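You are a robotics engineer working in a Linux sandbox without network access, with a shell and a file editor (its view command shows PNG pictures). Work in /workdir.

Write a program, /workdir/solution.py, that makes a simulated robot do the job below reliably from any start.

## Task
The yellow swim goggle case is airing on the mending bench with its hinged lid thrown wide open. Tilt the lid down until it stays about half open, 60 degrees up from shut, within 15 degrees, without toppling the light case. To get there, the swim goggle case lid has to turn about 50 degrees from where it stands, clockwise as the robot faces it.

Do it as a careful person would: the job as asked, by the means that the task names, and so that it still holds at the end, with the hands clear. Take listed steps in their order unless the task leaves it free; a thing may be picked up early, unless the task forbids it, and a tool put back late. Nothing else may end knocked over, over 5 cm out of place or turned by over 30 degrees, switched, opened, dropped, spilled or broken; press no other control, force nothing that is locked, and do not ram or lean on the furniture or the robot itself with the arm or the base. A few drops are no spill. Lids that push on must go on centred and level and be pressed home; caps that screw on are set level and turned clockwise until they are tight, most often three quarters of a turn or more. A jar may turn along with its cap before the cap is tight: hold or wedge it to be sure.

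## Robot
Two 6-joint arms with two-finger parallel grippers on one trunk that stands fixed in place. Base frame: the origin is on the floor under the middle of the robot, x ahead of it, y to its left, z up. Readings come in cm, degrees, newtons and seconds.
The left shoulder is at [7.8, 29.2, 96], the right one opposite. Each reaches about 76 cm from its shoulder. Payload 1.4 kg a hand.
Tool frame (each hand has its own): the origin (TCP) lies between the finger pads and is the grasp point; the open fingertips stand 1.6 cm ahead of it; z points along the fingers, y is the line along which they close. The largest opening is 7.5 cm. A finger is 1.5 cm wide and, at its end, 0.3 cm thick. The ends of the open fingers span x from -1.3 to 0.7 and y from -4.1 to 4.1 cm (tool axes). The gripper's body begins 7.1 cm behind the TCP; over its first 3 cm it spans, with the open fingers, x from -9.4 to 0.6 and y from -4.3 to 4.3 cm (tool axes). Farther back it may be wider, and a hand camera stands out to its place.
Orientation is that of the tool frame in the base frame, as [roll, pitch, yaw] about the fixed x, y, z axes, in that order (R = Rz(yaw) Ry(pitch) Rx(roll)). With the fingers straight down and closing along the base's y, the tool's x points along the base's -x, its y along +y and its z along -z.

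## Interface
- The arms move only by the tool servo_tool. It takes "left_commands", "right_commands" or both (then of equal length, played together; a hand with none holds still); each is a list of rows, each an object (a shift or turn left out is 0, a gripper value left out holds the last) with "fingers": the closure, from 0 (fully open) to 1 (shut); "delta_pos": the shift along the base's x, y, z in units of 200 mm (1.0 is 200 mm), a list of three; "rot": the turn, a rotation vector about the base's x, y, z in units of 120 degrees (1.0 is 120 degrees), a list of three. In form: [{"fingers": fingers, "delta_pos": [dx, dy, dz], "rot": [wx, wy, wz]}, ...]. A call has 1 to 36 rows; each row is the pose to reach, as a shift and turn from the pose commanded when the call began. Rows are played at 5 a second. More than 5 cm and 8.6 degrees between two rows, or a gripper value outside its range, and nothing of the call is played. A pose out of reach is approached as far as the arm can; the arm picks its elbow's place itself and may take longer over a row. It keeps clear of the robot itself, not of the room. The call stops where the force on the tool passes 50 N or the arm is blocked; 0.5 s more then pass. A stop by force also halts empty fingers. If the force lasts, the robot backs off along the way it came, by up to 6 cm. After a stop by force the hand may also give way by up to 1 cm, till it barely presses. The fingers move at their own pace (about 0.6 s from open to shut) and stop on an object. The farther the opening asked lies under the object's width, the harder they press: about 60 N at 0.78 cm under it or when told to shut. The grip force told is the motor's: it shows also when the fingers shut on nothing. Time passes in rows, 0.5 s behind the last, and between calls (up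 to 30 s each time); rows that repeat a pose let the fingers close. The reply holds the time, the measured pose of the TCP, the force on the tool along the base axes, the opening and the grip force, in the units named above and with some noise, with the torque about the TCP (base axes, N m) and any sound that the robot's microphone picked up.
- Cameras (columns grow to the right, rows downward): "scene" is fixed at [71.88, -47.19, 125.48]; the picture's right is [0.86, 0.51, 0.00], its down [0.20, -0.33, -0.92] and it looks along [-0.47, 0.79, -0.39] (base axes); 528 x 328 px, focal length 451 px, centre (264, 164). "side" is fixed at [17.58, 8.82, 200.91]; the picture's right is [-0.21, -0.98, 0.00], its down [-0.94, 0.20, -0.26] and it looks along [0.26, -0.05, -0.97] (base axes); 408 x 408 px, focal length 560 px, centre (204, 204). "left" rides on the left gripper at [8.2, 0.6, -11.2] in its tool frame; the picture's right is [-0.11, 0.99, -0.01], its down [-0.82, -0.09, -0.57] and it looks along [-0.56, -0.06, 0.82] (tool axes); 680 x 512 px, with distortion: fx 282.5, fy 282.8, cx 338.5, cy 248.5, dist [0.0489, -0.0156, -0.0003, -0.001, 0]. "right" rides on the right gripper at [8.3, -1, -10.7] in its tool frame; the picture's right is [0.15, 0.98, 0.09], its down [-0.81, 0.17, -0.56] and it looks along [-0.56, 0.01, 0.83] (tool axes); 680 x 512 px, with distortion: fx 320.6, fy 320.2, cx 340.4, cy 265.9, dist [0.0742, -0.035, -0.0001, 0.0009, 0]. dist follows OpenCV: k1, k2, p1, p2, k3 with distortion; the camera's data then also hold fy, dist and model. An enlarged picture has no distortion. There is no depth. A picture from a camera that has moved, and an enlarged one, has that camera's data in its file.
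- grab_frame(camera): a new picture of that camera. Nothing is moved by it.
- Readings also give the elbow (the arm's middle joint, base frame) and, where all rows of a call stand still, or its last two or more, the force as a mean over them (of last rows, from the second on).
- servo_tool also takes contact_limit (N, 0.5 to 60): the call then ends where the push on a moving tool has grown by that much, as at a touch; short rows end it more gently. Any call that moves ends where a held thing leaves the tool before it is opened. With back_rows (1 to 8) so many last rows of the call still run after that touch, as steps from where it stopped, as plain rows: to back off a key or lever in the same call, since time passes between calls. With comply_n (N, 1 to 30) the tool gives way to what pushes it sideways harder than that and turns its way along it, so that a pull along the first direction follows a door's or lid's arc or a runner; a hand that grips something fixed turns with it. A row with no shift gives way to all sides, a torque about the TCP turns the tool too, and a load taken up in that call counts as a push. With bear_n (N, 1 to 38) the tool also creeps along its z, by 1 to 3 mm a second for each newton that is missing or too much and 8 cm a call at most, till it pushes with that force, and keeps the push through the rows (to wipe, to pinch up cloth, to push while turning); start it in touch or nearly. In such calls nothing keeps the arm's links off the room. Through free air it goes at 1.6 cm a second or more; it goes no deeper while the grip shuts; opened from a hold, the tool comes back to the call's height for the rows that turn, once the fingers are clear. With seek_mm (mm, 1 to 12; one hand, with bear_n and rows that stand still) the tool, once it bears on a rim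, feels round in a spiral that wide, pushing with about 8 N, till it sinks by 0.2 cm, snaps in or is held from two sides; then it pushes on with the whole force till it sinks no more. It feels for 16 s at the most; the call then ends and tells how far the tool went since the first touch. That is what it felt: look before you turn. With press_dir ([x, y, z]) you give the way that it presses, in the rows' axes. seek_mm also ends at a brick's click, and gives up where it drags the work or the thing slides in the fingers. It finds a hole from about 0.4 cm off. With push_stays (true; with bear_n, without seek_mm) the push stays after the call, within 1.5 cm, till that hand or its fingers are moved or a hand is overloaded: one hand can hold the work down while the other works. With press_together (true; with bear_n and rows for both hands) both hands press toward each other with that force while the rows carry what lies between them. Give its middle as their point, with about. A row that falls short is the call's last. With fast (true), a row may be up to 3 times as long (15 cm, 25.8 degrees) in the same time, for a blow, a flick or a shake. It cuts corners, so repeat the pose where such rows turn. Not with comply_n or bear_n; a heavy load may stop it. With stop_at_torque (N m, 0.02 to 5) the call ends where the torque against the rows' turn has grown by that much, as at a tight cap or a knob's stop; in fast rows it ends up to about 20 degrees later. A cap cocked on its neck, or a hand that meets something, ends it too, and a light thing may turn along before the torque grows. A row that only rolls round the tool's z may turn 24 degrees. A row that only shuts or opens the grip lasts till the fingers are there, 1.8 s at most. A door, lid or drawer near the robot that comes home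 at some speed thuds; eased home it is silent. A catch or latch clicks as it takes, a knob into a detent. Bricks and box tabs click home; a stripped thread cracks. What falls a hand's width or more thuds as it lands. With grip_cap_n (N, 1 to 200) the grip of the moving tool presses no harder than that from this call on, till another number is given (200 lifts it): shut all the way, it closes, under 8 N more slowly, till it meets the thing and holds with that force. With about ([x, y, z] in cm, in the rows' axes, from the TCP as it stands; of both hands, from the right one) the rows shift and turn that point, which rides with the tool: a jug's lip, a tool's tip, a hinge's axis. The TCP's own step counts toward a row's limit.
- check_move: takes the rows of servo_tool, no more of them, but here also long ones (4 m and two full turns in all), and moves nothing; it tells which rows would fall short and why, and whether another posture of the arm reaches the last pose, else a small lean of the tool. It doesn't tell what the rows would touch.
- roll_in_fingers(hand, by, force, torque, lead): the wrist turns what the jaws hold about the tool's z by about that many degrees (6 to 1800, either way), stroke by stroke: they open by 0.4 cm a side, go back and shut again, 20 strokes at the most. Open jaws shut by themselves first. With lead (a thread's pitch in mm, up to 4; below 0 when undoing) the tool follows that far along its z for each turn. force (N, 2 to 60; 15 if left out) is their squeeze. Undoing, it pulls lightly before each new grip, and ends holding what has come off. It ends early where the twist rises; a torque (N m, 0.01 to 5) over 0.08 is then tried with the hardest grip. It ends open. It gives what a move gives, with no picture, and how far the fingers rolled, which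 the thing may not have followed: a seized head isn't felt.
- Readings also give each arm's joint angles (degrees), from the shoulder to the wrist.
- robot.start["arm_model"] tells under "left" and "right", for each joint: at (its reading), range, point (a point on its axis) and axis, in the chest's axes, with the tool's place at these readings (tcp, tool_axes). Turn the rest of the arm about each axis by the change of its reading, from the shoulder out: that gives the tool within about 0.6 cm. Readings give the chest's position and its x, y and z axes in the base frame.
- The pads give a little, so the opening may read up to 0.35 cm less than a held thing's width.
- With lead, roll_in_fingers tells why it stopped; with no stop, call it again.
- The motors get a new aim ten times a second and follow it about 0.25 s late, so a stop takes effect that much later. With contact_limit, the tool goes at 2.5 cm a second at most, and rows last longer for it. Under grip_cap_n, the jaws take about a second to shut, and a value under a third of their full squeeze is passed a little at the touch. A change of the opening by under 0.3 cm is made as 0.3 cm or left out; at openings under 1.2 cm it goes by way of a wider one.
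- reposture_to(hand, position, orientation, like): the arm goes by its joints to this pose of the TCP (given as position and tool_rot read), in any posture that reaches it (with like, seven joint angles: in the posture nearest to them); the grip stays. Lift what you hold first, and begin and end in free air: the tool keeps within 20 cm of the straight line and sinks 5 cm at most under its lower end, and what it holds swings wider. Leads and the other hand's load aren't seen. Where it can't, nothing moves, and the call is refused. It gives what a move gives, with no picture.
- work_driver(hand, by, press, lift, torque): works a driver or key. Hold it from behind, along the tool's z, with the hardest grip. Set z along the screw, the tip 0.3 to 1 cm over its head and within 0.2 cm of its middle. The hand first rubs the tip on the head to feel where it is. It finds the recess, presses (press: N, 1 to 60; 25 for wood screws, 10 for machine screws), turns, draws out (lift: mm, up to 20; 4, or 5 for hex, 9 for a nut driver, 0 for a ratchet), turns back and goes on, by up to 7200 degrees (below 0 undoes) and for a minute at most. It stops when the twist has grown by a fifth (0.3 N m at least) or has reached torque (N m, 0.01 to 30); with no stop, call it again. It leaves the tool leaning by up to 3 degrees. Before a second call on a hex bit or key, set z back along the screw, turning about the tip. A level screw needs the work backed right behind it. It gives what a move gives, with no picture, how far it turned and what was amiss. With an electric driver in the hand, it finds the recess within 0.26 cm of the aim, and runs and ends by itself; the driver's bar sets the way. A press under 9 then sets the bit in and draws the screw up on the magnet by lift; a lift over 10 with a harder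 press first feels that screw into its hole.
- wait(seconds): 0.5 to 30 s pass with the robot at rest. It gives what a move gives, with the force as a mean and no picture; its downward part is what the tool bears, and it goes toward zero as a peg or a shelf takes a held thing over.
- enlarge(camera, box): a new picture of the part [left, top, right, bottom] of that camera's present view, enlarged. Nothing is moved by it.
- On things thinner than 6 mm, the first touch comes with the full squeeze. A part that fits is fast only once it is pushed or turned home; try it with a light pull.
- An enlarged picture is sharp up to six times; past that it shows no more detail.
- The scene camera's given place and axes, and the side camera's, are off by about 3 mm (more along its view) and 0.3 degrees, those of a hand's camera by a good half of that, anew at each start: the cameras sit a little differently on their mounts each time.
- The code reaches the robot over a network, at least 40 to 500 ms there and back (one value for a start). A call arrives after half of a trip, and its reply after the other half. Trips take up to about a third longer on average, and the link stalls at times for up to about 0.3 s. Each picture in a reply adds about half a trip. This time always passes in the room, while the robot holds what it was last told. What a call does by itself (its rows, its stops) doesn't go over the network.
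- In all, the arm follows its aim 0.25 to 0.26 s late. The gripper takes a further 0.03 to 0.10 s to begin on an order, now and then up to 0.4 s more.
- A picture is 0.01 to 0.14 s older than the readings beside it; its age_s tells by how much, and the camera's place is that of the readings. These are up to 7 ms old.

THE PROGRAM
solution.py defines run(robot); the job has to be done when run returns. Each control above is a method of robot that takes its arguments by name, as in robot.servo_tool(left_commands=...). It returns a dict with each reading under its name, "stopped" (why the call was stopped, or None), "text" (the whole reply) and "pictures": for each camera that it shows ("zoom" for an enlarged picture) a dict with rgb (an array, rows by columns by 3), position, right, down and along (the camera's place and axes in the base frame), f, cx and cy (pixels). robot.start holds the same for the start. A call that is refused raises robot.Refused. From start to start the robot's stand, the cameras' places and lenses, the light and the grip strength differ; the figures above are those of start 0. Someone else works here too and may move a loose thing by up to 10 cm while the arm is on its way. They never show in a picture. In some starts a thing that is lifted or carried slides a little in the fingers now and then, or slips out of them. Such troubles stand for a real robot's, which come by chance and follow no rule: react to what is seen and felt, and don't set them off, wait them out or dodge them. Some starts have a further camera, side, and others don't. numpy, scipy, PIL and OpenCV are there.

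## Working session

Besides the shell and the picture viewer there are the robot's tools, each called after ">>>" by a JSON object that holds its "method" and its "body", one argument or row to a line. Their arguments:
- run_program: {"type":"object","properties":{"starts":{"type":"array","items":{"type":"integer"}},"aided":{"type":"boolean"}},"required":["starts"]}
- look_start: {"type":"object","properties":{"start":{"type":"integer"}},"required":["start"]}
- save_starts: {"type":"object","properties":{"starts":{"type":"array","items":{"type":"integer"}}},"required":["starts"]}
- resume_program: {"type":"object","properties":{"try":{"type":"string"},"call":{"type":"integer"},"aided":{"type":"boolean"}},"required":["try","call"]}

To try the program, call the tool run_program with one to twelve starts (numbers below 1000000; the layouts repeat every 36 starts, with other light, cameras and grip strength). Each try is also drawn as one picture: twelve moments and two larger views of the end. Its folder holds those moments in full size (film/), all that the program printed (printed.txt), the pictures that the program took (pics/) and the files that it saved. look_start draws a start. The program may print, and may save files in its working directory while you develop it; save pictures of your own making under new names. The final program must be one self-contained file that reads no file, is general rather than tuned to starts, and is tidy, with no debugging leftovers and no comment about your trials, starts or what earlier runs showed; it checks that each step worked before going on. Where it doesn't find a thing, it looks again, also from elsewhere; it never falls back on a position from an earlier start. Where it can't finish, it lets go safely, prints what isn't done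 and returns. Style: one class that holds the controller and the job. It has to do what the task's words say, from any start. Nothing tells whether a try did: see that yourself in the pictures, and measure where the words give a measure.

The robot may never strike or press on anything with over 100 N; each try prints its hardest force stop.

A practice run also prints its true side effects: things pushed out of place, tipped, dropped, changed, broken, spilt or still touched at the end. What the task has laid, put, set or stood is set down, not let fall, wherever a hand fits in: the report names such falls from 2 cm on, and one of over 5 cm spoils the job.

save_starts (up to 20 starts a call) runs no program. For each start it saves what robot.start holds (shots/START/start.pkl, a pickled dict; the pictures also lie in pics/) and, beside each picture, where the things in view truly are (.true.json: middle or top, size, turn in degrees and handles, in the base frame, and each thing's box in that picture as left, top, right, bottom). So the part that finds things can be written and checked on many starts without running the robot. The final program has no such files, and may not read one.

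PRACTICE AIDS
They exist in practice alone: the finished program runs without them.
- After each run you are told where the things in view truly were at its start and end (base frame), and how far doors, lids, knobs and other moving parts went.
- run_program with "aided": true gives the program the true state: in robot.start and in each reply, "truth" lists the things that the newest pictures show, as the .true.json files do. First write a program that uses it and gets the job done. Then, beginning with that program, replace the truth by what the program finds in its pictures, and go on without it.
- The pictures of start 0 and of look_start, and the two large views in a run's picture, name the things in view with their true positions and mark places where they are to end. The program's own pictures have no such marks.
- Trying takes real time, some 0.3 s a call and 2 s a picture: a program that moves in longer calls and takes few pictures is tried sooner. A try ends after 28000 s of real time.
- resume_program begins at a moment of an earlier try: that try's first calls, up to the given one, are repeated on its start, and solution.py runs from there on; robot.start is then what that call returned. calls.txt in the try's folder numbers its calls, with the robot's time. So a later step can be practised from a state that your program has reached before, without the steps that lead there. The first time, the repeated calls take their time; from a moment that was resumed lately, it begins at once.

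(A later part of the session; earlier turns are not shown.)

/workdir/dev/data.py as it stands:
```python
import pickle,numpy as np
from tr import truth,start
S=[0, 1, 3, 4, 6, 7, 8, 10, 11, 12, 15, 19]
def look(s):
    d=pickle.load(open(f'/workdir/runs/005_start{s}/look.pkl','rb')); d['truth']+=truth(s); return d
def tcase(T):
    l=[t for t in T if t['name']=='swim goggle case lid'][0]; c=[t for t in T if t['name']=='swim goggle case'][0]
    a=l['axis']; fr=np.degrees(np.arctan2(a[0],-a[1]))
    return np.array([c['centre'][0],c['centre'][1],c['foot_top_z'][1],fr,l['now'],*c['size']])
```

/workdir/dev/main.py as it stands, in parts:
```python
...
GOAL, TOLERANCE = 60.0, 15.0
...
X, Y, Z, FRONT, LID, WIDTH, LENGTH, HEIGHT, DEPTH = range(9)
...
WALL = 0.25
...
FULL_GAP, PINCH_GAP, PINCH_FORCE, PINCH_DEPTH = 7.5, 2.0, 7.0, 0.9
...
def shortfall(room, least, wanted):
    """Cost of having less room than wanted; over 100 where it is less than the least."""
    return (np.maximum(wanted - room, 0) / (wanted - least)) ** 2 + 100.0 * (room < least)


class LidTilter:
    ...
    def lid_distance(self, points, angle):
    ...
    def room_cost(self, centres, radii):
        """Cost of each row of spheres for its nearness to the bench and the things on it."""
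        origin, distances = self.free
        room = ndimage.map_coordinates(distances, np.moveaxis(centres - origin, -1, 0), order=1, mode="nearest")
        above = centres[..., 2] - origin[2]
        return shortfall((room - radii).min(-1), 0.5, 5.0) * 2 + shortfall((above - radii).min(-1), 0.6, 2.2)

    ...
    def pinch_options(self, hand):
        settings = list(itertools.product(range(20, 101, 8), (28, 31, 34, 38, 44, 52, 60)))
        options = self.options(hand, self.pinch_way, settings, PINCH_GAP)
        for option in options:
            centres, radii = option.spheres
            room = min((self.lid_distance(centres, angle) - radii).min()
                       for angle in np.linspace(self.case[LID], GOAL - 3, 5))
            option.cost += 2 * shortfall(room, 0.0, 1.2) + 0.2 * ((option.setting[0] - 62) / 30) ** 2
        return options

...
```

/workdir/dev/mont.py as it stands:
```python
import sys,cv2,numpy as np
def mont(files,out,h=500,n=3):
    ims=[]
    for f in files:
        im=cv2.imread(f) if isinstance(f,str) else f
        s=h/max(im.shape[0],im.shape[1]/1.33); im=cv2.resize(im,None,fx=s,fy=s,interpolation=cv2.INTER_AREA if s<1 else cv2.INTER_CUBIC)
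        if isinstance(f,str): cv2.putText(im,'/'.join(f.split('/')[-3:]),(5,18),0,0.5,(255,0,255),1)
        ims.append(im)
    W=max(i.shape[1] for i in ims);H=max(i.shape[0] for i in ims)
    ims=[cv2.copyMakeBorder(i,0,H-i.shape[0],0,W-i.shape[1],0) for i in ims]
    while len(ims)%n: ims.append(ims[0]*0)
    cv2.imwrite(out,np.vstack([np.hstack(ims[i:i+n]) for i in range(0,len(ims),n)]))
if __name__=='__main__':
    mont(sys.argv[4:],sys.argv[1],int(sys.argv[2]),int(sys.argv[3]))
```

```bash
cd /workdir && ls runs/003_start9 runs/003_start9/film runs/003_start9/pics runs/006_start13 runs/006_start13/pics runs/002_start0 runs/002_start0/pics | head -120; cat runs/003_start9/printed.txt | head -40
```

```text
runs/002_start0:
calls.txt
film
film.png
pics
printed.txt
solution.py

runs/002_start0/pics:
000_left.json
000_left.png
000_right.json
000_right.png
000_scene.json
000_scene.png
000_side.json
000_side.png
001_zoom.json
001_zoom.png
002_zoom.json
002_zoom.png
003_zoom.json
003_zoom.png
004_zoom.json
004_zoom.png
006_right.json
006_right.png
007_zoom.json
007_zoom.png

runs/003_start9:
calls.txt
film
film.png
pics
printed.txt
solution.py

runs/003_start9/film:
00_0s.png
01_6s.png
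02_6s.png
03_12s.png
04_17s.png
05_17s.png
06_24s.png
07_24s.png
08_29s.png
09_34s.png
10_34s.png
11_36s.png

runs/003_start9/pics:
000_left.json
000_left.png
000_right.json
000_right.png
000_scene.json
000_scene.png
000_side.json
000_side.png
001_zoom.json
001_zoom.png
002_zoom.json
002_zoom.png
005_zoom.json
005_zoom.png
006_zoom.json
006_zoom.png
011_zoom.json
011_zoom.png
012_zoom.json
012_zoom.png
013_left.json
013_left.png
018_zoom.json
018_zoom.png
019_zoom.json
019_zoom.png
020_left.json
020_left.png
024_zoom.json
024_zoom.png
025_zoom.json
025_zoom.png
026_left.json
026_left.png
030_zoom.json
030_zoom.png
031_zoom.json
031_zoom.png
032_left.json
032_left.png
035_zoom.json
035_zoom.png
036_zoom.json
036_zoom.png

runs/006_start13:
calls.txt
film
film.png
g.pkl
pics
printed.txt
solution.py

runs/006_start13/pics:
000_left.json
000_left.png
000_right.json
000_right.png
000_scene.json
000_scene.png
000_side.json
000_side.png
002_zoom.json
002_zoom.png
005_zoom.json
005_zoom.png
left t 6.0 cmd [ 34.   10.  105.3] err [-0.38  0.22 -0.36] [ 0.3  0.7 -0.3] F [-2.2, 3.3, -4.0] [41.6, -17.0, 0.0, 114.1, 35.8, 105.9, 14.2] None []
{'name': 'swim goggle case lid', 'centre': [57.3, 3.8, 99.3], 'handles': [[57.6, 3.7, 102.7]], 'moves': 'turns', 'axis': [-0.18, -0.98, 0.0], 'pivot': [59.8, 3.3, 97.3], 'now': 110.0, 'shut_open': [0.0, 110.0]} {'name': 'swim goggle case', 'centre': [62.5, 2.8, 95.3], 'size': [9.7, 5.4, 3.9], 'yaw': 80.0, 'tilt': 0, 'foot_top_z': [93.4, 97.3]}
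left t 9.9 cmd [ 51.6   4.8 104. ] err [-0.49  0.12  0.11] [0.4 0.3 0.1] F [-5.0, 3.1, -3.1] [34.8, 15.4, 0.0, 91.0, 16.5, 111.4, 13.0] None []
left t 11.6 cmd [ 52.1   4.7 100.9] err [-0.02 -0.05  0.78] [-0.2 -0.6  0.1] F [1.1, -0.9, 2.9] [34.4, 17.4, 0.0, 94.6, 9.7, 111.1, 12.7] None []
left t 12.6 cmd [ 51.7   4.8 100.2] err [-0.01 -0.04  0.03] [0.3 0.3 0. ] F [0.6, -1.7, 1.0] [34.5, 17.4, 0.0, 97.2, 8.2, 111.1, 12.8] None []
left t 17.4 cmd [ 54.2   4.4 100.2] err [-0.15 -0.01  0.25] [-0.2 -0.5  0. ] F [-4.9, 2.5, -0.3] [33.2, 21.6, 0.0, 91.7, 8.3, 110.1, 12.0] None []
   TH 120 now 110.0 [62.5, 2.8, 95.3] 0 80.0
left t 19.1 cmd [ 54.7   4.3 100.7] err [-0.24  0.06  0.21] [-0.1 -0.4  0.1] F [-3.5, 2.9, -2.6] [32.9, 22.5, 0.0, 89.3, 9.9, 109.9, 11.9] None []
   TH 110 now 110.0 [62.7, 2.8, 95.3] 0 80.0
left t 20.8 cmd [ 55.4   4.1 101.4] err [-0.22  0.03  0.32] [-0.2 -0.5  0.1] F [-4.5, 2.2, -1.1] [32.7, 23.7, 0.0, 85.9, 12.0, 109.7, 11.8] None []
   TH 100 now 110.0 [63.2, 2.7, 95.3] 0 80.0
left t 24.1 cmd [ 56.    4.  101.8] err [-0.16 -0.05  0.37] [-0.2 -0.5  0.1] F [-5.8, 1.8, -1.6] [32.4, 25.1, 0.0, 82.9, 13.5, 109.4, 11.7] None []
   TH 90 now 110.0 [63.6, 2.6, 95.3] 0 81.0
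left t 25.8 cmd [ 56.7   3.9 102.2] err [-0.2  -0.09  0.35] [-0.2 -0.5  0.1] F [-3.3, 2.0, -1.5] [32.0, 26.4, 0.0, 80.3, 14.7, 109.1, 11.4] None []
   TH 80 now 110.0 [63.8, 2.6, 95.3] 0 81.0
left t 29.2 cmd [ 57.5   3.8 102.5] err [-0.25 -0.04  0.4 ] [-0.2 -0.6  0.1] F [-5.5, 2.6, -1.6] [31.6, 28.0, 0.0, 77.2, 16.1, 108.7, 11.2] None []
   TH 70 now 110.0 [64.1, 2.6, 95.3] 0 81.0
left t 30.9 cmd [ 58.4   3.6 102.6] err [-0.12 -0.05  0.57] [-0.4 -0.8  0.1] F [-4.5, 3.4, -1.7] [31.2, 30.2, 0.0, 73.5, 17.2, 108.4, 10.9] None []
   TH 60 now 110.0 [64.8, 2.5, 95.3] 0 82.0
left t 34.5 cmd [ 54.4   4.4 105.6] err [ 0.41 -0.19 -0.28] [ 0.  -0.  -0.5] F [5.8, -2.8, 1.3] [32.6, 22.9, 0.0, 78.6, 20.5, 109.1, 11.4] None []
({'name': 'swim goggle case lid', 'centre': [59.5, 3.2, 99.3], 'handles': [[59.9, 3.2, 102.7]], 'moves': 'turns', 'axis': [-0.14, -0.99, 0.0], 'pivot': [62.1, 2.8, 97.3], 'now': 110.0, 'shut_open': [0.0, 110.0]}, {'name': 'swim goggle case', 'centre': [64.8, 2.5, 95.3], 'size': [9.7, 5.4, 3.9], 'yaw': 82.0, 'tilt': 0, 'foot_top_z': [93.4, 97.3]})
```

```bash
cd /workdir && python3 dev/mont.py dev/m.jpg 600 2 runs/006_start13/pics/002_zoom.png runs/006_start13/pics/005_zoom.png runs/003_start9/pics/018_zoom.png runs/003_start9/pics/020_left.png; cat runs/006_start13/solution.py | tail -40
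```

```text
        o=s.r.enlarge(camera=cam,box=[int(max(0,c[0]-r)),int(max(0,c[1]-r)),int(min(W,c[0]+r)),int(min(H,c[1]+r))])
        s.truth=o.get('truth'); return o['pictures']['zoom']
    def tr(s,T=None):
        T=T or s.st['truth']
        return ([t for t in T if t['name']=='swim goggle case lid']+[{}])[0],([t for t in T if t['name']=='swim goggle case']+[{}])[0]
import pickle
def play(b,paths,fingers=1):
    n=max(len(v) for v in paths.values())
    paths={h:v+[v[-1]]*(n-len(v)) for h,v in paths.items()}
    for i in range(0,n,36):
        kw={}
        for h,pts in paths.items():
            p0,R0=b.cmd[h]
            kw[h+'_commands']=[{'fingers':fingers,'delta_pos':((p-p0)/20).tolist(),'rot':(Rot.from_matrix(R@R0.T).as_rotvec(degrees=True)/120).tolist()} for p,R in pts[i:i+36]]
            b.cmd[h]=pts[i:i+36][-1]
        b.st=b.r.servo_tool(**kw)
        ex=[l for l in b.st['text'].split('\n') if not l.startswith(('left_','right_','chest','t:')) and 'allow a turn' not in l]
        if ex or b.st['stopped']: print(b.st['stopped'],ex)
def jpath(A,qs):
    out=[]
    for a,c in zip(qs[:-1],qs[1:]):
        n=2
        while True:
            P=[A.fk(a+(c-a)*k/n)[:2] for k in range(n+1)]
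            if all(np.linalg.norm(x[0]-y[0])<4 and Rot.from_matrix(x[1]@y[1].T).magnitude()<np.radians(8) for x,y in zip(P,P[1:])): break
            n+=1
        out+=P[1:]
    return out

def run(robot):
    b=Base(robot); h='right'; A=b.arm[h]; q=A.q0; out=[]
    cam=b.cams['side']; print(cam['position'],cam['along'])
    T=np.array([60,-12,106.])
    qs=[q,np.array([q[0],-12,100,80,90,q[5]])]
    for roll,fi in ((0,1),(0,0.68),(45,1),(90,1)):
        q,e=A.ik(T,aim(20,0,roll),qs[-1]); print(q,e)
        play(b,{h:jpath(A,qs+[q])+[A.fk(q)[:2]]*4},fingers=fi); qs=[q]
        p,R=b.pose(h); print(b.st['right_gripper_width'])
        out.append((b.zoom('side',p+R@[0,0,-10],18),p,R))
    pickle.dump(out,open('g.pkl','wb'))
```

View /workdir/dev/m.jpg

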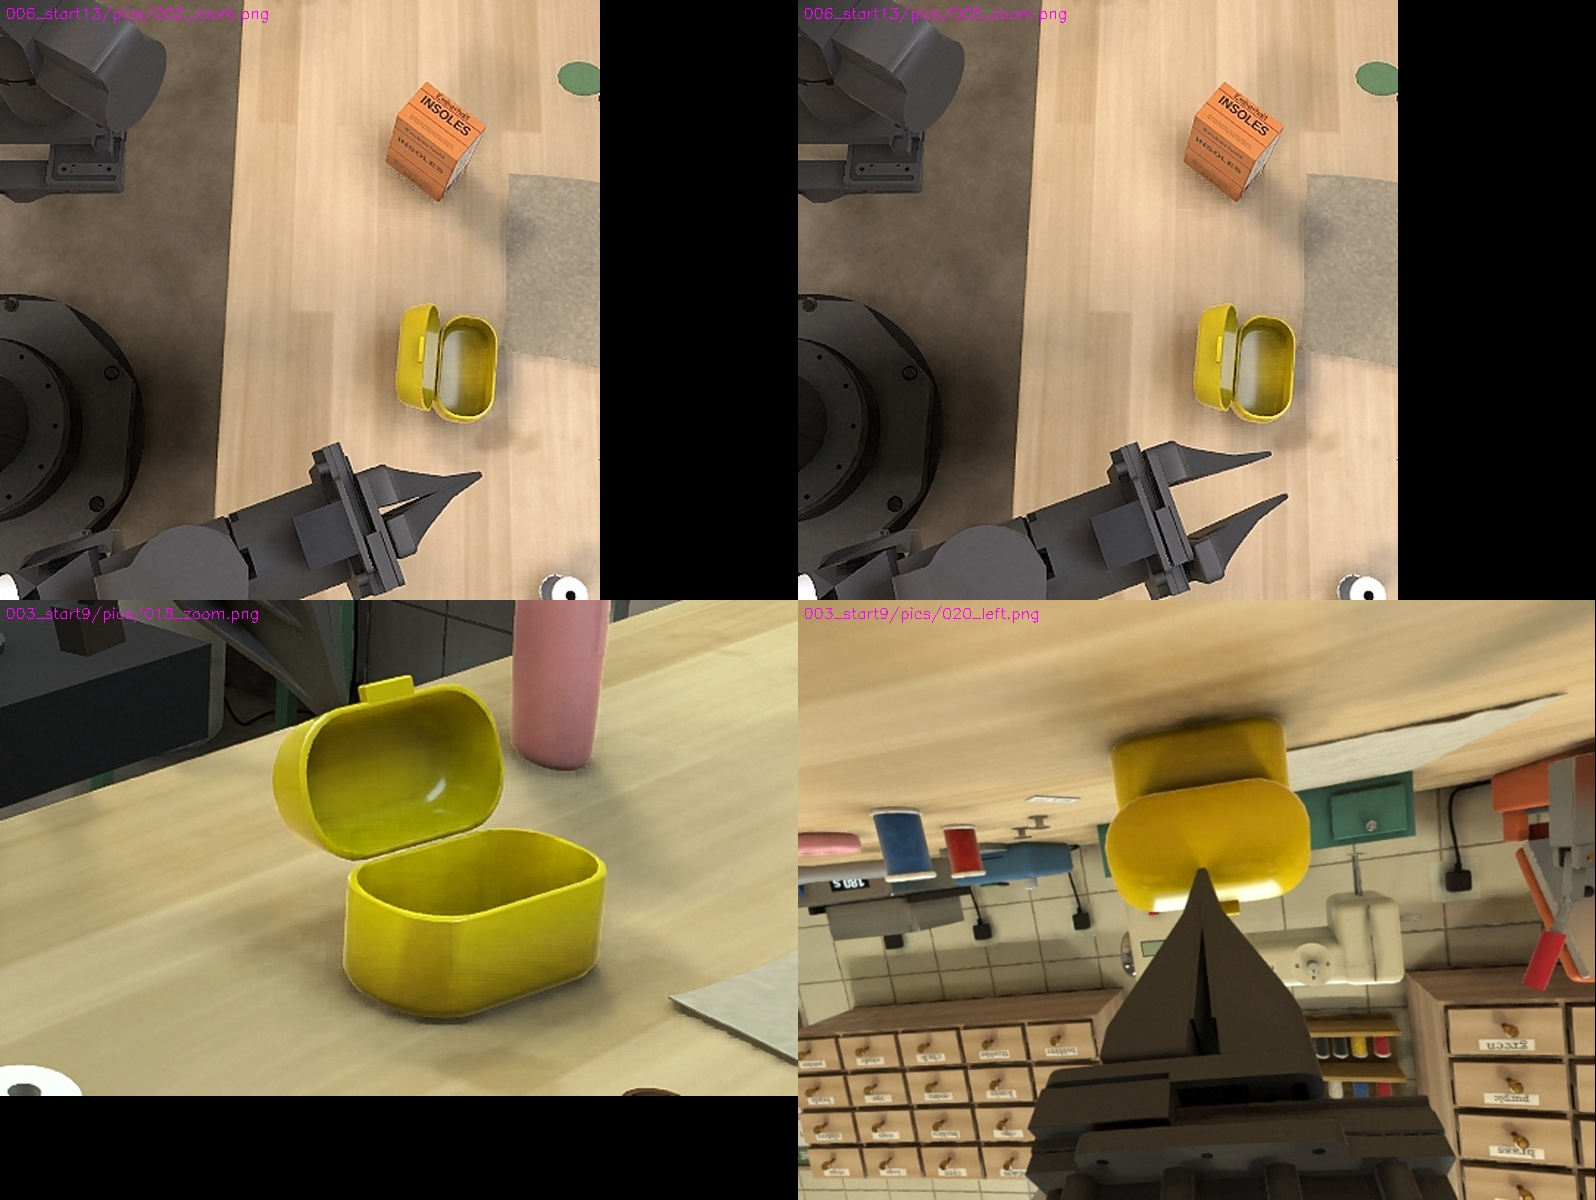

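```bash
cd /workdir/dev && python3 - <<'EOF'
s=open('main.py').read()
s=s.replace('''        settings = list(itertools.product(range(20, 101, 8), (28, 31, 34, 38, 44, 52, 60)))
        options = self.options(hand, self.pinch_way, settings, PINCH_GAP)
        for option in options:
            centres, radii = option.spheres
            room = min((self.lid_distance(centres, angle) - radii).min()
                       for angle in np.linspace(self.case[LID], GOAL - 3, 5))
            option.cost += 2 * shortfall(room, 0.0, 1.2) + 0.2 * ((option.setting[0] - 62) / 30) ** 2
''','''        settings = list(itertools.product(range(44, 97, 4), (26, 28, 30, 32, 34, 37, 40, 44, 50, 58)))
        options = self.options(hand, self.pinch_way, settings, WALL)
        for option in options:
            centres, radii = option.spheres
            room = min((self.lid_distance(centres, angle) - radii).min()
                       for angle in np.linspace(self.case[LID], GOAL, 5))
            option.cost += 2 * shortfall(room, -0.3, 1.2) + 0.2 * ((option.setting[0] - 70) / 30) ** 2
''')
s=s.replace("shortfall((above - radii).min(-1), 0.6, 2.2)","shortfall((above - radii).min(-1), 0.0, 2.2)")
open('main.py','w').write(s)
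EOF
python3 off.py | grep -v array
```

```text
     -51 [('right', (76, 40), 1.05), ('left', (-15, 20, -50, 0.0), 0.28)] 1.8
     49 [('right', (-60, 30, 0, 1.0), 1.44)] 1.8
     -37 [('right', (76, 32), 2.24), ('left', (0, 20, 0, 0.0), 0.16)] 1.9
     34 [('right', (0, 30, 0, 0.0), 0.07)] 1.9
     38 [('left', (64, 34), 2.86), ('right', (0, 30, 0, 0.0), 0.15)] 1.8
     49 [('left', (96, 30), 1.0), ('right', (-45, 20, 0, 1.0), 1.68)] 1.8
     -22 [('right', (60, 30), 2.58), ('left', (-15, 20, -50, 0.0), 0.24)] 1.8
     31 [('left', (64, 37), 2.07), ('right', (0, 20, 50, 0.0), 0.18)] 1.8
     20 [('left', (56, 30), 3.91), ('right', (0, 20, 50, 0.0), 0.18)] 1.4
     -39 [('right', (76, 40), 0.7), ('left', (-30, 20, -50, 0.0), 0.43)] 2.6
     -42 [('right', (76, 37), 1.59), ('left', (0, 20, -50, 0.0), 0.21)] 2.9
     0 [('right', (80, 37), 0.75), ('left', (0, 20, -50, 0.0), 0.18)] 2.9
```

View /workdir/dev/m.jpg

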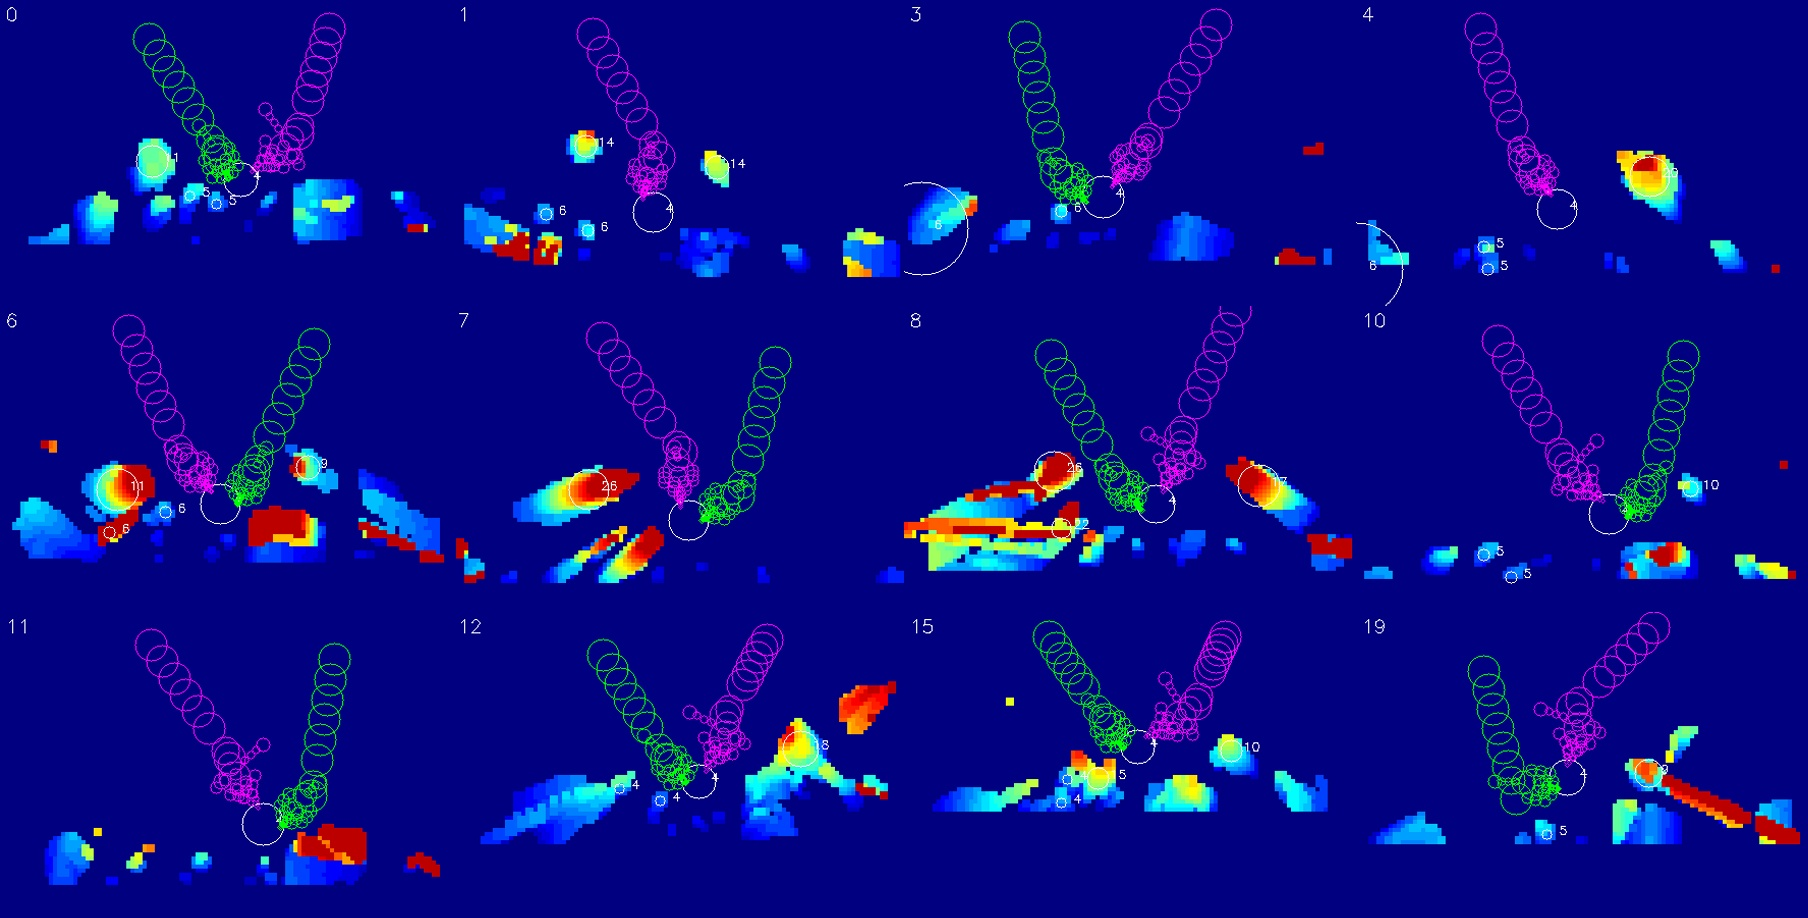

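```bash
cd /workdir && cat dev/main.py dev/debug.py > solution.py
```

```text
(no output)
```

>>> {"method": "run_program", "body": {
  "starts": [0,19],
  "aided": true
}}

```text
start 0: the program ran to its end; ended at 85 s after 77 calls; force stops 0; side effects: none; picture: runs/007_start0/film.png
truly, at the start (base frame, cm): swim goggle case lid middle [55.6, 7.5, 87.1], turned to 110.0 degrees (shut 0.0, open 110.0); fabric dye box middle [54.1, -18.1, 87.4], turned 14.0 degrees; swim goggle case middle [58.7, 3.7, 83.5], turned 39.0 degrees; thread spool middle [62.6, -8.8, 84.1], turned -157.0 degrees; coat button middle [63.4, 10.8, 81.8], turned -156.0 degrees; thread spool middle [64.6, -2.3, 84.1], turned 179.0 degrees; size tab middle [66.1, 9.2, 81.8], turned -71.0 degrees
truly, at the end (base frame, cm): swim goggle case lid middle [58.2, 5.6, 88.2], turned to 53.2 degrees (shut 0.0, open 110.0); fabric dye box middle [54.1, -18.1, 87.4], turned 14.0 degrees
truly, parts that move: swim goggle case lid turns from 0 (shut) to 110 (open) degrees: 110 at the start, 53 to 110 on the way, 53.2 at the end; sewing machine power switch turns from -10 (shut) to 10 (open) degrees: -10 at the start, -10 to -10 on the way, -10 at the end; stitch count dial turns from 0 (shut) to 90 (open) degrees: 0 at the start, 0 to 0 on the way, 0 at the end; sewing machine run switch turns from -10 (shut) to 10 (open) degrees: -10 at the start, -10 to -10 on the way, -10 at the end; shuttle cover turns from 0 (shut) to 80 (open) degrees: -0 at the start, -0 to -0 on the way, -0 at the end
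Done: the lid stands 54 degrees open; 60 were asked for.

start 19: the program ran to its end; ended at 92 s after 79 calls; force stops 0; side effects: none; picture: runs/007_start19/film.png
truly, at the start (base frame, cm): swim goggle case lid middle [50.3, -3.6, 86.8], turned to 102.6 degrees (shut 0.0, open 110.0); allergy tablets box middle [54.2, 16.4, 85.5], turned 68.0 degrees; swim goggle case middle [55.1, -3.6, 82.7], turned 90.0 degrees; thread spool middle [69.2, -8.7, 83.2], turned 138.0 degrees
truly, at the end (base frame, cm): swim goggle case lid middle [52.3, -3.0, 87.7], turned to 57.3 degrees (shut 0.0, open 110.0); allergy tablets box middle [54.2, 16.4, 85.5], turned 68.0 degrees
truly, parts that move: swim goggle case lid turns from 0 (shut) to 110 (open) degrees: 102.6 at the start, 51.6 to 103.8 on the way, 57.3 at the end; sewing machine run switch turns from -10 (shut) to 10 (open) degrees: -10 at the start, -10 to -10 on the way, -10 at the end; sewing machine power switch turns from -10 (shut) to 10 (open) degrees: -10 at the start, -10 to -10 on the way, -10 at the end; stitch count dial turns from 0 (shut) to 90 (open) degrees: 0 at the start, 0 to 0 on the way, 0 at the end; bobbin winder slides from 0 (shut) to 13 (open) mm: 0 at the start, 0 to 0 on the way, 0 at the end; shuttle cover turns from 0 (shut) to 80 (open) degrees: -0 at the start, -0 to -0 on the way, -0 at the end
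Done: the lid stands 59 degrees open; 60 were asked for.
```

```bash
cd /workdir && cat runs/007_start0/log.txt | cut -c1-260; echo; cat runs/007_start19/log.txt | cut -c1-260
```

```text
  move 2.8 left 9 [ 27.38  25.54 114.31] miss [-0.27  0.07 -0.31] F [-2.4, 0.4, -3.9] w 3.61  TRUE lid 110.0 front -51 
  move 2.8 right 11 [ 26.45 -21.65 114.45] miss [-0.08  0.17 -0.17] F [-0.7, -1.6, -1.7] w 3.61  TRUE lid 110.0 front -51 
  move 6.4 left 16 [ 31.39  24.49 122.16] miss [ 0.4  -0.08  0.22] F [1.4, 1.9, -0.1] w 0.0  TRUE lid 110.0 front -51 
  move 6.4 right 15 [ 31.   -24.61 122.01] miss [ 0.02 -0.03  0.07] F [-1.2, -1.1, -3.6] w 0.0  TRUE lid 110.0 front -51 
FIT 1 True 0.84 [ 58.68   3.95  85.21 -50.79 110.27   4.94   1.79   0.77   0.52] {'scene': (481, 0.81), 'right': (378, 0.78), 'left': (254, 0.92), 'side': (282, 0.89)} TRUE lid 110.0 front -51 
      bias [array([-0.2,  0.2, -0. ,  1.6,  0.2, -0.4]), array([-0. , -0.1, -0.4,  1.4,  1.5, -3.7])]
PLAN [('right', (76, 40), 1.59, array([32., 37., 88.,  4., 95.,  4.])), ('left', (-15, 20, -50, 0.0), 0.29, array([ 11.,  26., 130., -44.,  67.,  41.]))] 1.8
  move 16.8 right 15 [ 40.98  -9.24 103.04] miss [-0.19 -0.07  0.25] F [-4.4, -3.1, -2.5] w 2.0  TRUE lid 110.0 front -51 [58.7, 3.7] [81.7, 85.2] tilt 0
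FIT 2 True 0.85 [ 58.66   3.97  85.22 -50.97 110.25   4.94   1.79   0.77   0.52] {'scene': (480, 0.8), 'right': (265, 0.85), 'left': (248, 0.92), 'side': (198, 0.88)} TRUE lid 110.0 front -51 [58.7, 3.7] [81.7, 85.2] tilt 0
      bias [array([-0.2, -0. , -0.3,  2.1,  0.1, -0.7]), array([-0. , -0.1, -0.4,  1.4,  1.5, -3.7])]
  move 22.1 right 17 [54.41 -0.96 88.32] miss [-0.53  0.06 -0.47] F [-7.7, -5.6, 0.7] w 2.0  TRUE lid 110.0 front -51 [58.7, 3.7] [81.7, 85.2] tilt 0
FIT 3 True 0.78 [ 58.67   3.98  85.22 -50.86 110.31   4.93   1.79   0.77   0.52] {'scene': (419, 0.86), 'right': (212, 0.84), 'left': (261, 0.89), 'side': (270, 0.5)} TRUE lid 110.0 front -51 [58.7, 3.7] [81.7, 85.2] tilt 0
      bias [array([-0.3,  0.2, -0.3,  2.1,  0.1, -0.7]), array([-0. , -0.1, -0.5,  1.3,  1.6, -3.6])]
  move 28.5 left 21 [ 41.62  15.42 102.4 ] miss [-0.18 -0.11 -0.32] F [-1.6, -1.5, -1.4] w 0.0  TRUE lid 110.0 front -51 [58.7, 3.7] [81.7, 85.2] tilt 0
FIT 4 True 0.74 [ 58.67   3.96  85.21 -50.81 110.49   4.93   1.79   0.77   0.52] {'scene': (419, 0.86), 'right': (285, 0.84), 'left': (204, 0.65), 'side': (273, 0.52)} TRUE lid 110.0 front -51 [58.7, 3.7] [81.7, 85.2] tilt 0
      bias [array([-0.3,  0.2, -0.3,  1.9,  0.1, -0.8]), array([-0.1,  0.1, -0.3,  1.7,  0.7, -3.2])]
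  move 33.2 left 14 [50.8  12.04 88.37] miss [-0.27  0.26 -0.35] F [-1.9, 0.7, 2.8] w 0.0  TRUE lid 110.0 front -51 [58.7, 3.7] [81.7, 85.2] tilt 0
FIT 5 True 0.73 [ 58.69   3.92  85.22 -50.78 110.85   4.92   1.79   0.77   0.52] {'scene': (419, 0.86), 'right': (283, 0.83), 'left': (202, 0.64), 'side': (274, 0.5)} TRUE lid 110.0 front -51 [58.7, 3.7] [81.7, 85.2] tilt 0
      bias [array([-0.3,  0.2, -0.3,  1.8,  0.1, -0.9]), array([-0.2,  0.8, -0.5,  2.4,  1.1, -3.4])]
  move 36.8 right 8 [57.26  0.17 87.3 ] miss [0.31 0.25 0.4 ] F [-5.5, -2.8, -0.2] w 2.0  TRUE lid 110.0 front -51 [58.7, 3.7] [81.7, 85.2] tilt 0
  move 37.8 right 3 [57.05  0.02 86.99] miss [0.1  0.1  0.09] F [-5.1, -2.9, 0.8] w 2.0  TRUE lid 110.0 front -51 [58.7, 3.7] [81.7, 85.2] tilt 0
FIT 6 True 0.68 [ 58.67   3.91  85.22 -51.06 110.57   4.93   1.79   0.77   0.52] {'scene': (395, 0.68), 'right': (256, 0.89), 'left': (246, 0.63), 'side': (247, 0.5)} TRUE lid 110.0 front -51 [58.7, 3.7] [81.7, 85.2] tilt 0
      bias [array([-0.2,  0.1, -0.3,  1.8,  0.2, -0.6]), array([-0.2,  0.8, -0.5,  2.4,  1. , -3.5])]
  move 41.0 right 6 [57.42  0.17 85.  ] miss [-0.21 -0.08  0.2 ] F [-8.2, -3.2, 1.2] w 2.0  TRUE lid 110.0 front -51 [58.7, 3.7] [81.7, 85.2] tilt 0
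  move 41.8 right 2 [57.71  0.22 84.8 ] miss [ 0.08 -0.03 -0.  ] F [-5.6, -3.3, 1.7] w 2.0  TRUE lid 110.0 front -51 [58.7, 3.7] [81.7, 85.2] tilt 0
  move 44.5 right 6 [57.91  0.3  84.89] miss [0.2  0.08 0.09] F [1.1, -0.7, 0.9] w 0.24  TRUE lid 110.0 front -65 [59.5, 3.4] [81.7, 85.3] tilt 0
FIT 7 True 0.65 [ 59.53   3.63  85.23 -64.93 111.06   4.93   1.79   0.77   0.52] {'scene': (399, 0.59), 'right': (231, 0.74), 'left': (238, 0.75), 'side': (243, 0.54)} TRUE lid 110.0 front -65 [59.5, 3.4] [81.7, 85.3] tilt 0
      bias [array([-0.2,  0.1, -0.3,  1.5,  0.2, -0.4]), array([-0.2,  0.8, -0.5,  2.4,  0.9, -3.3])]
  move 48.8 left 12 [55.45 10.76 86.75] miss [ 0.   -0.4   0.01] F [-6.7, 0.8, 2.5] w 0.0  TRUE lid 110.0 front -65 [59.5, 3.4] [81.7, 85.3] tilt 0
  move 49.7 left 2 [55.48 11.18 86.73] miss [ 0.03  0.02 -0.01] F [-2.6, -1.2, -0.7] w 0.0  TRUE lid 110.0 front -65 [59.5, 3.4] [81.7, 85.3] tilt 0
FIT 8 True 0.62 [ 59.57   3.65  85.21 -64.81 111.14   4.93   1.79   0.77   0.52] {'scene': (247, 0.55), 'right': (229, 0.76), 'left': (245, 0.65), 'side': (249, 0.52)} TRUE lid 110.0 front -65 [59.5, 3.4] [81.7, 85.3] tilt 0
      bias [array([-0.3,  0.1, -0.2,  1. , -0. , -0.3]), array([-0.2,  0.8, -0.5,  2.1,  0.8, -3.6])]
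  move 54.7 left 16 [56.43  9.43 87.85] miss [-0.14  0.58 -1.08] F [-0.1, 0.5, -1.7] w 0.0  TRUE lid 95.4 front -65 [59.5, 3.4] [81.7, 85.3] tilt 0
FIT 9 True 0.65 [ 59.52   3.51  85.25 -64.5   96.01   4.92   1.79   0.77   0.52] {'scene': (265, 0.59), 'right': (175, 0.81), 'left': (240, 0.7), 'side': (218, 0.52)} TRUE lid 95.4 front -65 [59.5, 3.4] [81.7, 85.3] tilt 0
      bias [array([-0.2,  0. , -0.2,  1. , -0.1, -0.6]), array([-0.2,  0.9, -0.5,  2.3,  0.7, -3.4])]
  move 59.9 left 16 [57.25  7.32 89.96] miss [ 0.12 -0.04  0.32] F [-1.7, 0.0, -0.9] w 0.0  TRUE lid 53.0 front -65 [59.5, 3.4] [81.7, 85.3] tilt 0
FIT 10 True 0.68 [ 59.5    3.51  85.25 -63.83  55.09   4.92   1.79   0.77   0.52] {'scene': (231, 0.69), 'right': (168, 0.85), 'left': (213, 0.6), 'side': (133, 0.58)} TRUE lid 53.0 front -65 [59.5, 3.4] [81.7, 85.3] tilt 0
      bias [array([-0.2,  0. , -0.2,  0.8, -0.6, -0.8]), array([-0.1,  0.9, -0.5,  2.4,  0.6, -3.2])]
  move 64.0 left 11 [55.13 10.77 91.59] miss [ 0.38 -0.49  0.11] F [4.2, -0.9, -1.7] w 0.0  TRUE lid 53.0 front -65 [59.5, 3.4] [81.7, 85.3] tilt 0
  move 65.9 right 6 [57.93  0.17 84.94] miss [ 0.01 -0.01  0.  ] F [-0.2, 0.3, 1.3] w 2.05  TRUE lid 53.2 front -71 [59.3, 3.9] [81.7, 85.2] tilt 0
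  move 69.0 right 12 [55.27 -1.27 87.45] miss [ 0.06 -0.17 -1.49] F [8.3, 4.7, -1.1] w 2.05  TRUE lid 53.2 front -70 [59.0, 3.5] [81.7, 85.2] tilt 0
  move 75.6 left 31 [ 31.35  25.46 121.73] miss [-0.03  1.02 -0.45] F [1.0, 1.7, -2.3] w 0.0  TRUE lid 53.2 front -70 [59.0, 3.5] [81.7, 85.2] tilt 0
  move 80.9 right 24 [ 30.8  -24.38 122.33] miss [-0.22  0.24  0.28] F [-1.0, -1.7, -5.3] w 2.05  TRUE lid 53.2 front -70 
  move 81.8 left 2 [ 30.6   25.6  121.73] miss [-0.39  1.03 -0.21] F [1.6, 1.9, 1.5] w 0.0  TRUE lid 53.2 front -70 
  move 81.8 right 2 [ 30.61 -24.76 122.02] miss [-0.36 -0.18  0.08] F [-0.6, 0.9, 3.3] w 2.05  TRUE lid 53.2 front -70 
FIT 11 True 0.86 [ 58.96   3.8   85.16 -69.83  54.28   5.     1.75   0.77   0.51] {'scene': (330, 0.86), 'right': (250, 0.85), 'left': (225, 0.94), 'side': (241, 0.81)} TRUE lid 53.2 front -70 
      bias [array([-0.1,  0.1,  0.5,  1. ,  0. ,  0.4]), array([-0.1,  0. , -0.6,  1.2,  1.5, -3.5])]

  move 3.4 left 11 [ 26.63  22.06 114.59] miss [ 0.02  0.04 -0.03] F [-0.1, -0.7, 1.3] w 2.69  TRUE lid 102.6 front 0 
  move 3.4 right 9 [ 27.52 -24.82 114.61] miss [-0.01  0.1  -0.01] F [0.2, -0.3, -0.5] w 2.72  TRUE lid 102.6 front 0 
  move 7.1 left 15 [ 30.98  24.49 122.  ] miss [-0.01 -0.09  0.06] F [1.8, 1.9, 4.2] w 0.0  TRUE lid 102.6 front 0 
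  move 7.1 right 16 [ 31.03 -24.77 121.58] miss [ 0.04 -0.2  -0.35] F [-0.1, -0.1, -3.0] w 0.1  TRUE lid 102.6 front 0 
FIT 1 True 0.84 [ 55.39  -3.65  84.28   0.08 103.2    5.21   1.78   0.75   0.5 ] {'scene': (235, 0.91), 'right': (240, 0.84), 'left': (253, 0.81), 'side': (314, 0.83)} TRUE lid 102.6 front 0 
      bias [array([-0. , -0.2, -0.1,  0.3,  2. , -1. ]), array([ 0.4, -0.1, -0.8,  2.4,  4.4,  1.3])]
PLAN [('right', (80, 37), 0.74, array([ 11.,  51.,  64.,  40.,  42., -57.])), ('left', (0, 20, -50, 0.0), 0.18, array([ 52.,  30., 121., -30., 138.,  74.]))] 2.9
  move 19.0 right 13 [ 49.83 -18.95 102.35] miss [-0.34  0.03  0.54] F [-7.9, 2.4, -2.5] w 2.01  TRUE lid 102.6 front 0 [55.1, -3.6] [80.9, 84.6] tilt 0
FIT 2 True 0.84 [ 55.39  -3.62  84.29   0.29 103.16   5.2    1.78   0.75   0.5 ] {'scene': (239, 0.89), 'right': (293, 0.85), 'left': (263, 0.8), 'side': (191, 0.84)} TRUE lid 102.6 front 0 [55.1, -3.6] [80.9, 84.6] tilt 0
      bias [array([ 0.2, -0.4, -0.3,  0.2,  2.9, -0.8]), array([ 0.4, -0.1, -0.8,  2.2,  4.5,  1.4])]
  move 23.9 right 14 [ 57.63 -10.36  87.88] miss [ 0.37 -0.64  0.07] F [-6.0, -1.5, 1.1] w 2.01  TRUE lid 102.6 front 0 [55.1, -3.6] [80.9, 84.6] tilt 0
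FIT 3 True 0.82 [ 55.35  -3.59  84.32   0.09 103.15   5.2    1.78   0.75   0.5 ] {'scene': (236, 0.91), 'right': (291, 0.72), 'left': (263, 0.81), 'side': (190, 0.85)} TRUE lid 102.6 front 0 [55.1, -3.6] [80.9, 84.6] tilt 0
      bias [array([ 0.3, -0.9, -0.6,  0.2,  3.8, -1.6]), array([ 0.4, -0.1, -0.8,  2.2,  4.5,  1.4])]
  move 31.3 left 24 [ 36.81  11.22 101.76] miss [ 0.4   0.04 -0.65] F [1.2, 0.8, 2.8] w 0.0  TRUE lid 102.6 front 0 [55.1, -3.6] [80.9, 84.6] tilt 0
FIT 4 True 0.81 [ 55.36  -3.61  84.31   0.04 103.03   5.2    1.78   0.75   0.5 ] {'scene': (243, 0.92), 'right': (380, 0.73), 'side': (192, 0.83)} TRUE lid 102.6 front 0 [55.1, -3.6] [80.9, 84.6] tilt 0
      bias [array([ 0.3, -0.9, -0.6,  0.1,  3.8, -1.6])]
  move 36.9 left 19 [44.72 -3.64 87.29] miss [ 0.27  0.26 -1.12] F [-1.5, 4.1, 2.0] w 0.0  TRUE lid 102.6 front 0 [55.1, -3.6] [80.9, 84.6] tilt 0
FIT 5 True 0.73 [ 55.37  -3.65  84.32   0.04 102.96   5.2    1.78   0.75   0.5 ] {'scene': (225, 0.87), 'right': (381, 0.73), 'left': (234, 0.55), 'side': (191, 0.81)} TRUE lid 102.6 front 0 [55.1, -3.6] [80.9, 84.6] tilt 0
      bias [array([ 0.3, -0.9, -0.6,  0.1,  3.9, -1.6]), array([ 0.5,  0.8, -1.8,  2.9,  3.4,  2. ])]
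  move 40.9 right 9 [57.76 -7.5  85.44] miss [ 0.14  0.06 -0.5 ] F [8.8, 0.7, 1.0] w 2.01  TRUE lid 102.6 front 0 [55.1, -3.6] [80.9, 84.6] tilt 0
  move 42.0 right 3 [57.52 -7.55 85.24] miss [-0.1   0.01 -0.7 ] F [5.7, 0.4, -1.9] w 2.01  TRUE lid 102.6 front 0 [55.1, -3.6] [80.9, 84.6] tilt 0
  move 43.2 right 3 [57.45 -7.61 85.42] miss [-0.17 -0.05 -0.52] F [0.6, 0.1, -2.4] w 2.01  TRUE lid 102.6 front 0 [55.1, -3.6] [80.9, 84.6] tilt 0
FIT 6 True 0.74 [ 55.39  -3.62  84.33  -0.34 102.68   5.19   1.78   0.75   0.5 ] {'scene': (189, 0.84), 'right': (359, 0.78), 'left': (257, 0.61), 'side': (184, 0.75)} TRUE lid 102.6 front 0 [55.1, -3.6] [80.9, 84.6] tilt 0
      bias [array([ 0.4, -0.9, -0.7, -0.1,  4.1, -1.8]), array([ 0.5,  0.8, -1.7,  2.9,  3.4,  1.9])]
  move 45.9 right 3 [57.67 -7.6  86.09] miss [ 0.07 -0.07  0.14] F [10.7, 1.2, -0.5] w 2.01  TRUE lid 102.6 front 0 [55.1, -3.6] [80.9, 84.6] tilt 0
  move 47.6 right 6 [58.01 -6.5  85.79] miss [0.27 0.25 1.94] F [1.5, -0.5, 0.6] w 2.01  TRUE lid 102.6 front 0 [55.1, -3.6] [80.9, 84.6] tilt 0
  move 49.3 right 5 [57.54 -6.69 83.64] miss [-0.2   0.06 -0.21] F [-3.2, -1.0, 0.8] w 2.01  TRUE lid 102.6 front 0 [55.1, -3.6] [80.9, 84.6] tilt 0
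  move 50.2 right 2 [57.8  -6.7  83.68] miss [ 0.06  0.05 -0.17] F [4.3, 0.2, 1.3] w 2.01  TRUE lid 102.6 front 0 [55.1, -3.6] [80.9, 84.6] tilt 0
  move 52.8 right 6 [57.77 -6.67 83.7 ] miss [-0.03  0.03  0.02] F [-2.6, -1.2, 1.3] w 0.24  TRUE lid 103.8 front -10 [55.4, -3.4] [80.9, 84.6] tilt 0
FIT 7 True 0.69 [ 55.63  -3.4   84.35 -10.51 104.13   5.19   1.78   0.75   0.5 ] {'scene': (183, 0.89), 'right': (261, 0.72), 'left': (284, 0.52), 'side': (185, 0.73)} TRUE lid 103.8 front -10 [55.4, -3.4] [80.9, 84.6] tilt 0
      bias [array([ 0.3, -0.9, -0.7, -0.1,  4.2, -1.4]), array([ 0.6,  0.8, -1.8,  2.8,  3.1,  1.6])]
  move 56.1 left 6 [47.25 -2.62 87.36] miss [ 0.17 -0.57  0.74] F [-0.5, 0.2, 2.9] w 0.0  TRUE lid 103.1 front -10 [55.4, -3.4] [80.9, 84.6] tilt 0
  move 57.2 left 3 [47.23 -2.04 86.67] miss [0.15 0.01 0.05] F [-0.7, -1.0, 4.0] w 0.0  TRUE lid 103.2 front -10 [55.4, -3.4] [80.9, 84.6] tilt 0
FIT 8 True 0.7 [ 55.56  -3.31  84.43 -10.26 102.47   5.19   1.78   0.75   0.5 ] {'scene': (142, 0.88), 'right': (221, 0.72), 'left': (238, 0.61), 'side': (184, 0.65)} TRUE lid 103.2 front -10 [55.4, -3.4] [80.9, 84.6] tilt 0
      bias [array([ 0.3, -0.9, -0.6,  0.2,  4.4, -1.3]), array([ 0.7,  0.7, -2.1,  2.6,  3.8,  1.1])]
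  move 62.5 left 16 [49.12 -2.29 87.48] miss [-0.5   0.17 -0.98] F [-2.1, 0.2, 0.7] w 0.0  TRUE lid 69.3 front -10 [55.4, -3.4] [80.9, 84.6] tilt 0
FIT 9 True 0.68 [ 55.52  -3.26  84.46 -10.19  69.87   5.19   1.78   0.75   0.5 ] {'scene': (196, 0.82), 'right': (189, 0.64), 'left': (304, 0.6), 'side': (138, 0.73)} TRUE lid 69.3 front -10 [55.4, -3.4] [80.9, 84.6] tilt 0
      bias [array([ 0.3, -0.9, -0.6,  0.3,  3.9, -1.6]), array([ 0.7,  0.7, -2.3,  2.5,  2.2,  0.8])]
  move 66.8 left 11 [50.17 -2.44 88.25] miss [-0.02  0.09 -0.55] F [-0.6, 0.9, -2.3] w 0.0  TRUE lid 51.6 front -10 [55.4, -3.4] [80.9, 84.6] tilt 0
FIT 10 True 0.75 [55.54 -3.3  84.46 -9.56 50.44  5.19  1.78  0.75  0.5 ] {'scene': (224, 0.77), 'right': (146, 0.82), 'left': (215, 0.7), 'side': (116, 0.7)} TRUE lid 51.6 front -10 [55.4, -3.4] [80.9, 84.6] tilt 0
      bias [array([ 0.3, -0.8, -0.6,  0.3,  3.4, -1.7]), array([ 0.8,  0.7, -2.3,  2.3,  2.3,  0.8])]
  move 71.1 left 11 [46.27 -1.76 90.98] miss [ 0.53 -0.15  0.69] F [3.7, -1.9, -2.0] w 0.0  TRUE lid 51.6 front -10 [55.4, -3.4] [80.9, 84.6] tilt 0
  move 73.1 right 6 [57.69 -6.56 83.85] miss [0.01 0.01 0.  ] F [-2.1, -0.9, -0.2] w 1.97  TRUE lid 56.1 front -12 [55.1, -3.4] [80.9, 84.6] tilt 0
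  move 76.0 right 12 [57.24 -9.53 86.5 ] miss [ 0.09 -0.02 -1.35] F [7.1, 1.4, -1.0] w 1.97  TRUE lid 57.3 front -14 [54.8, -3.6] [80.9, 84.6] tilt 0
  move 83.5 left 35 [ 31.73  25.22 119.44] miss [ 0.71  0.72 -2.57] F [-0.2, -0.2, -4.6] w 0.0  TRUE lid 57.3 front -14 [54.8, -3.6] [80.9, 84.6] tilt 0
  move 88.3 right 21 [ 31.05 -25.87 121.69] miss [ 0.01 -1.11  0.12] F [1.7, -2.3, 2.9] w 1.97  TRUE lid 57.3 front -14 
  move 89.2 left 2 [ 31.64  25.26 119.77] miss [ 0.65  0.68 -2.18] F [-1.2, -0.5, -4.4] w 0.0  TRUE lid 57.3 front -14 
  move 89.2 right 2 [ 31.16 -25.25 121.32] miss [ 0.16 -0.68 -0.61] F [2.4, -2.2, 5.4] w 1.97  TRUE lid 57.3 front -14 
FIT 11 True 0.87 [ 55.23  -3.88  84.44 -14.93  58.68   5.18   1.77   0.77   0.52] {'scene': (258, 0.87), 'right': (245, 0.89), 'left': (258, 0.9), 'side': (261, 0.83)} TRUE lid 57.3 front -14 
      bias [array([ 0.2,  0.1, -0.3,  0.5,  2.2, -1.8]), array([ 0.2, -0.3, -1.4,  1.7,  4. ,  1.3])]
```

```bash
cd /workdir && python3 dev/mont.py dev/m.jpg 250 2 runs/007_start0/fit*.jpg
```

```text
(no output)
```

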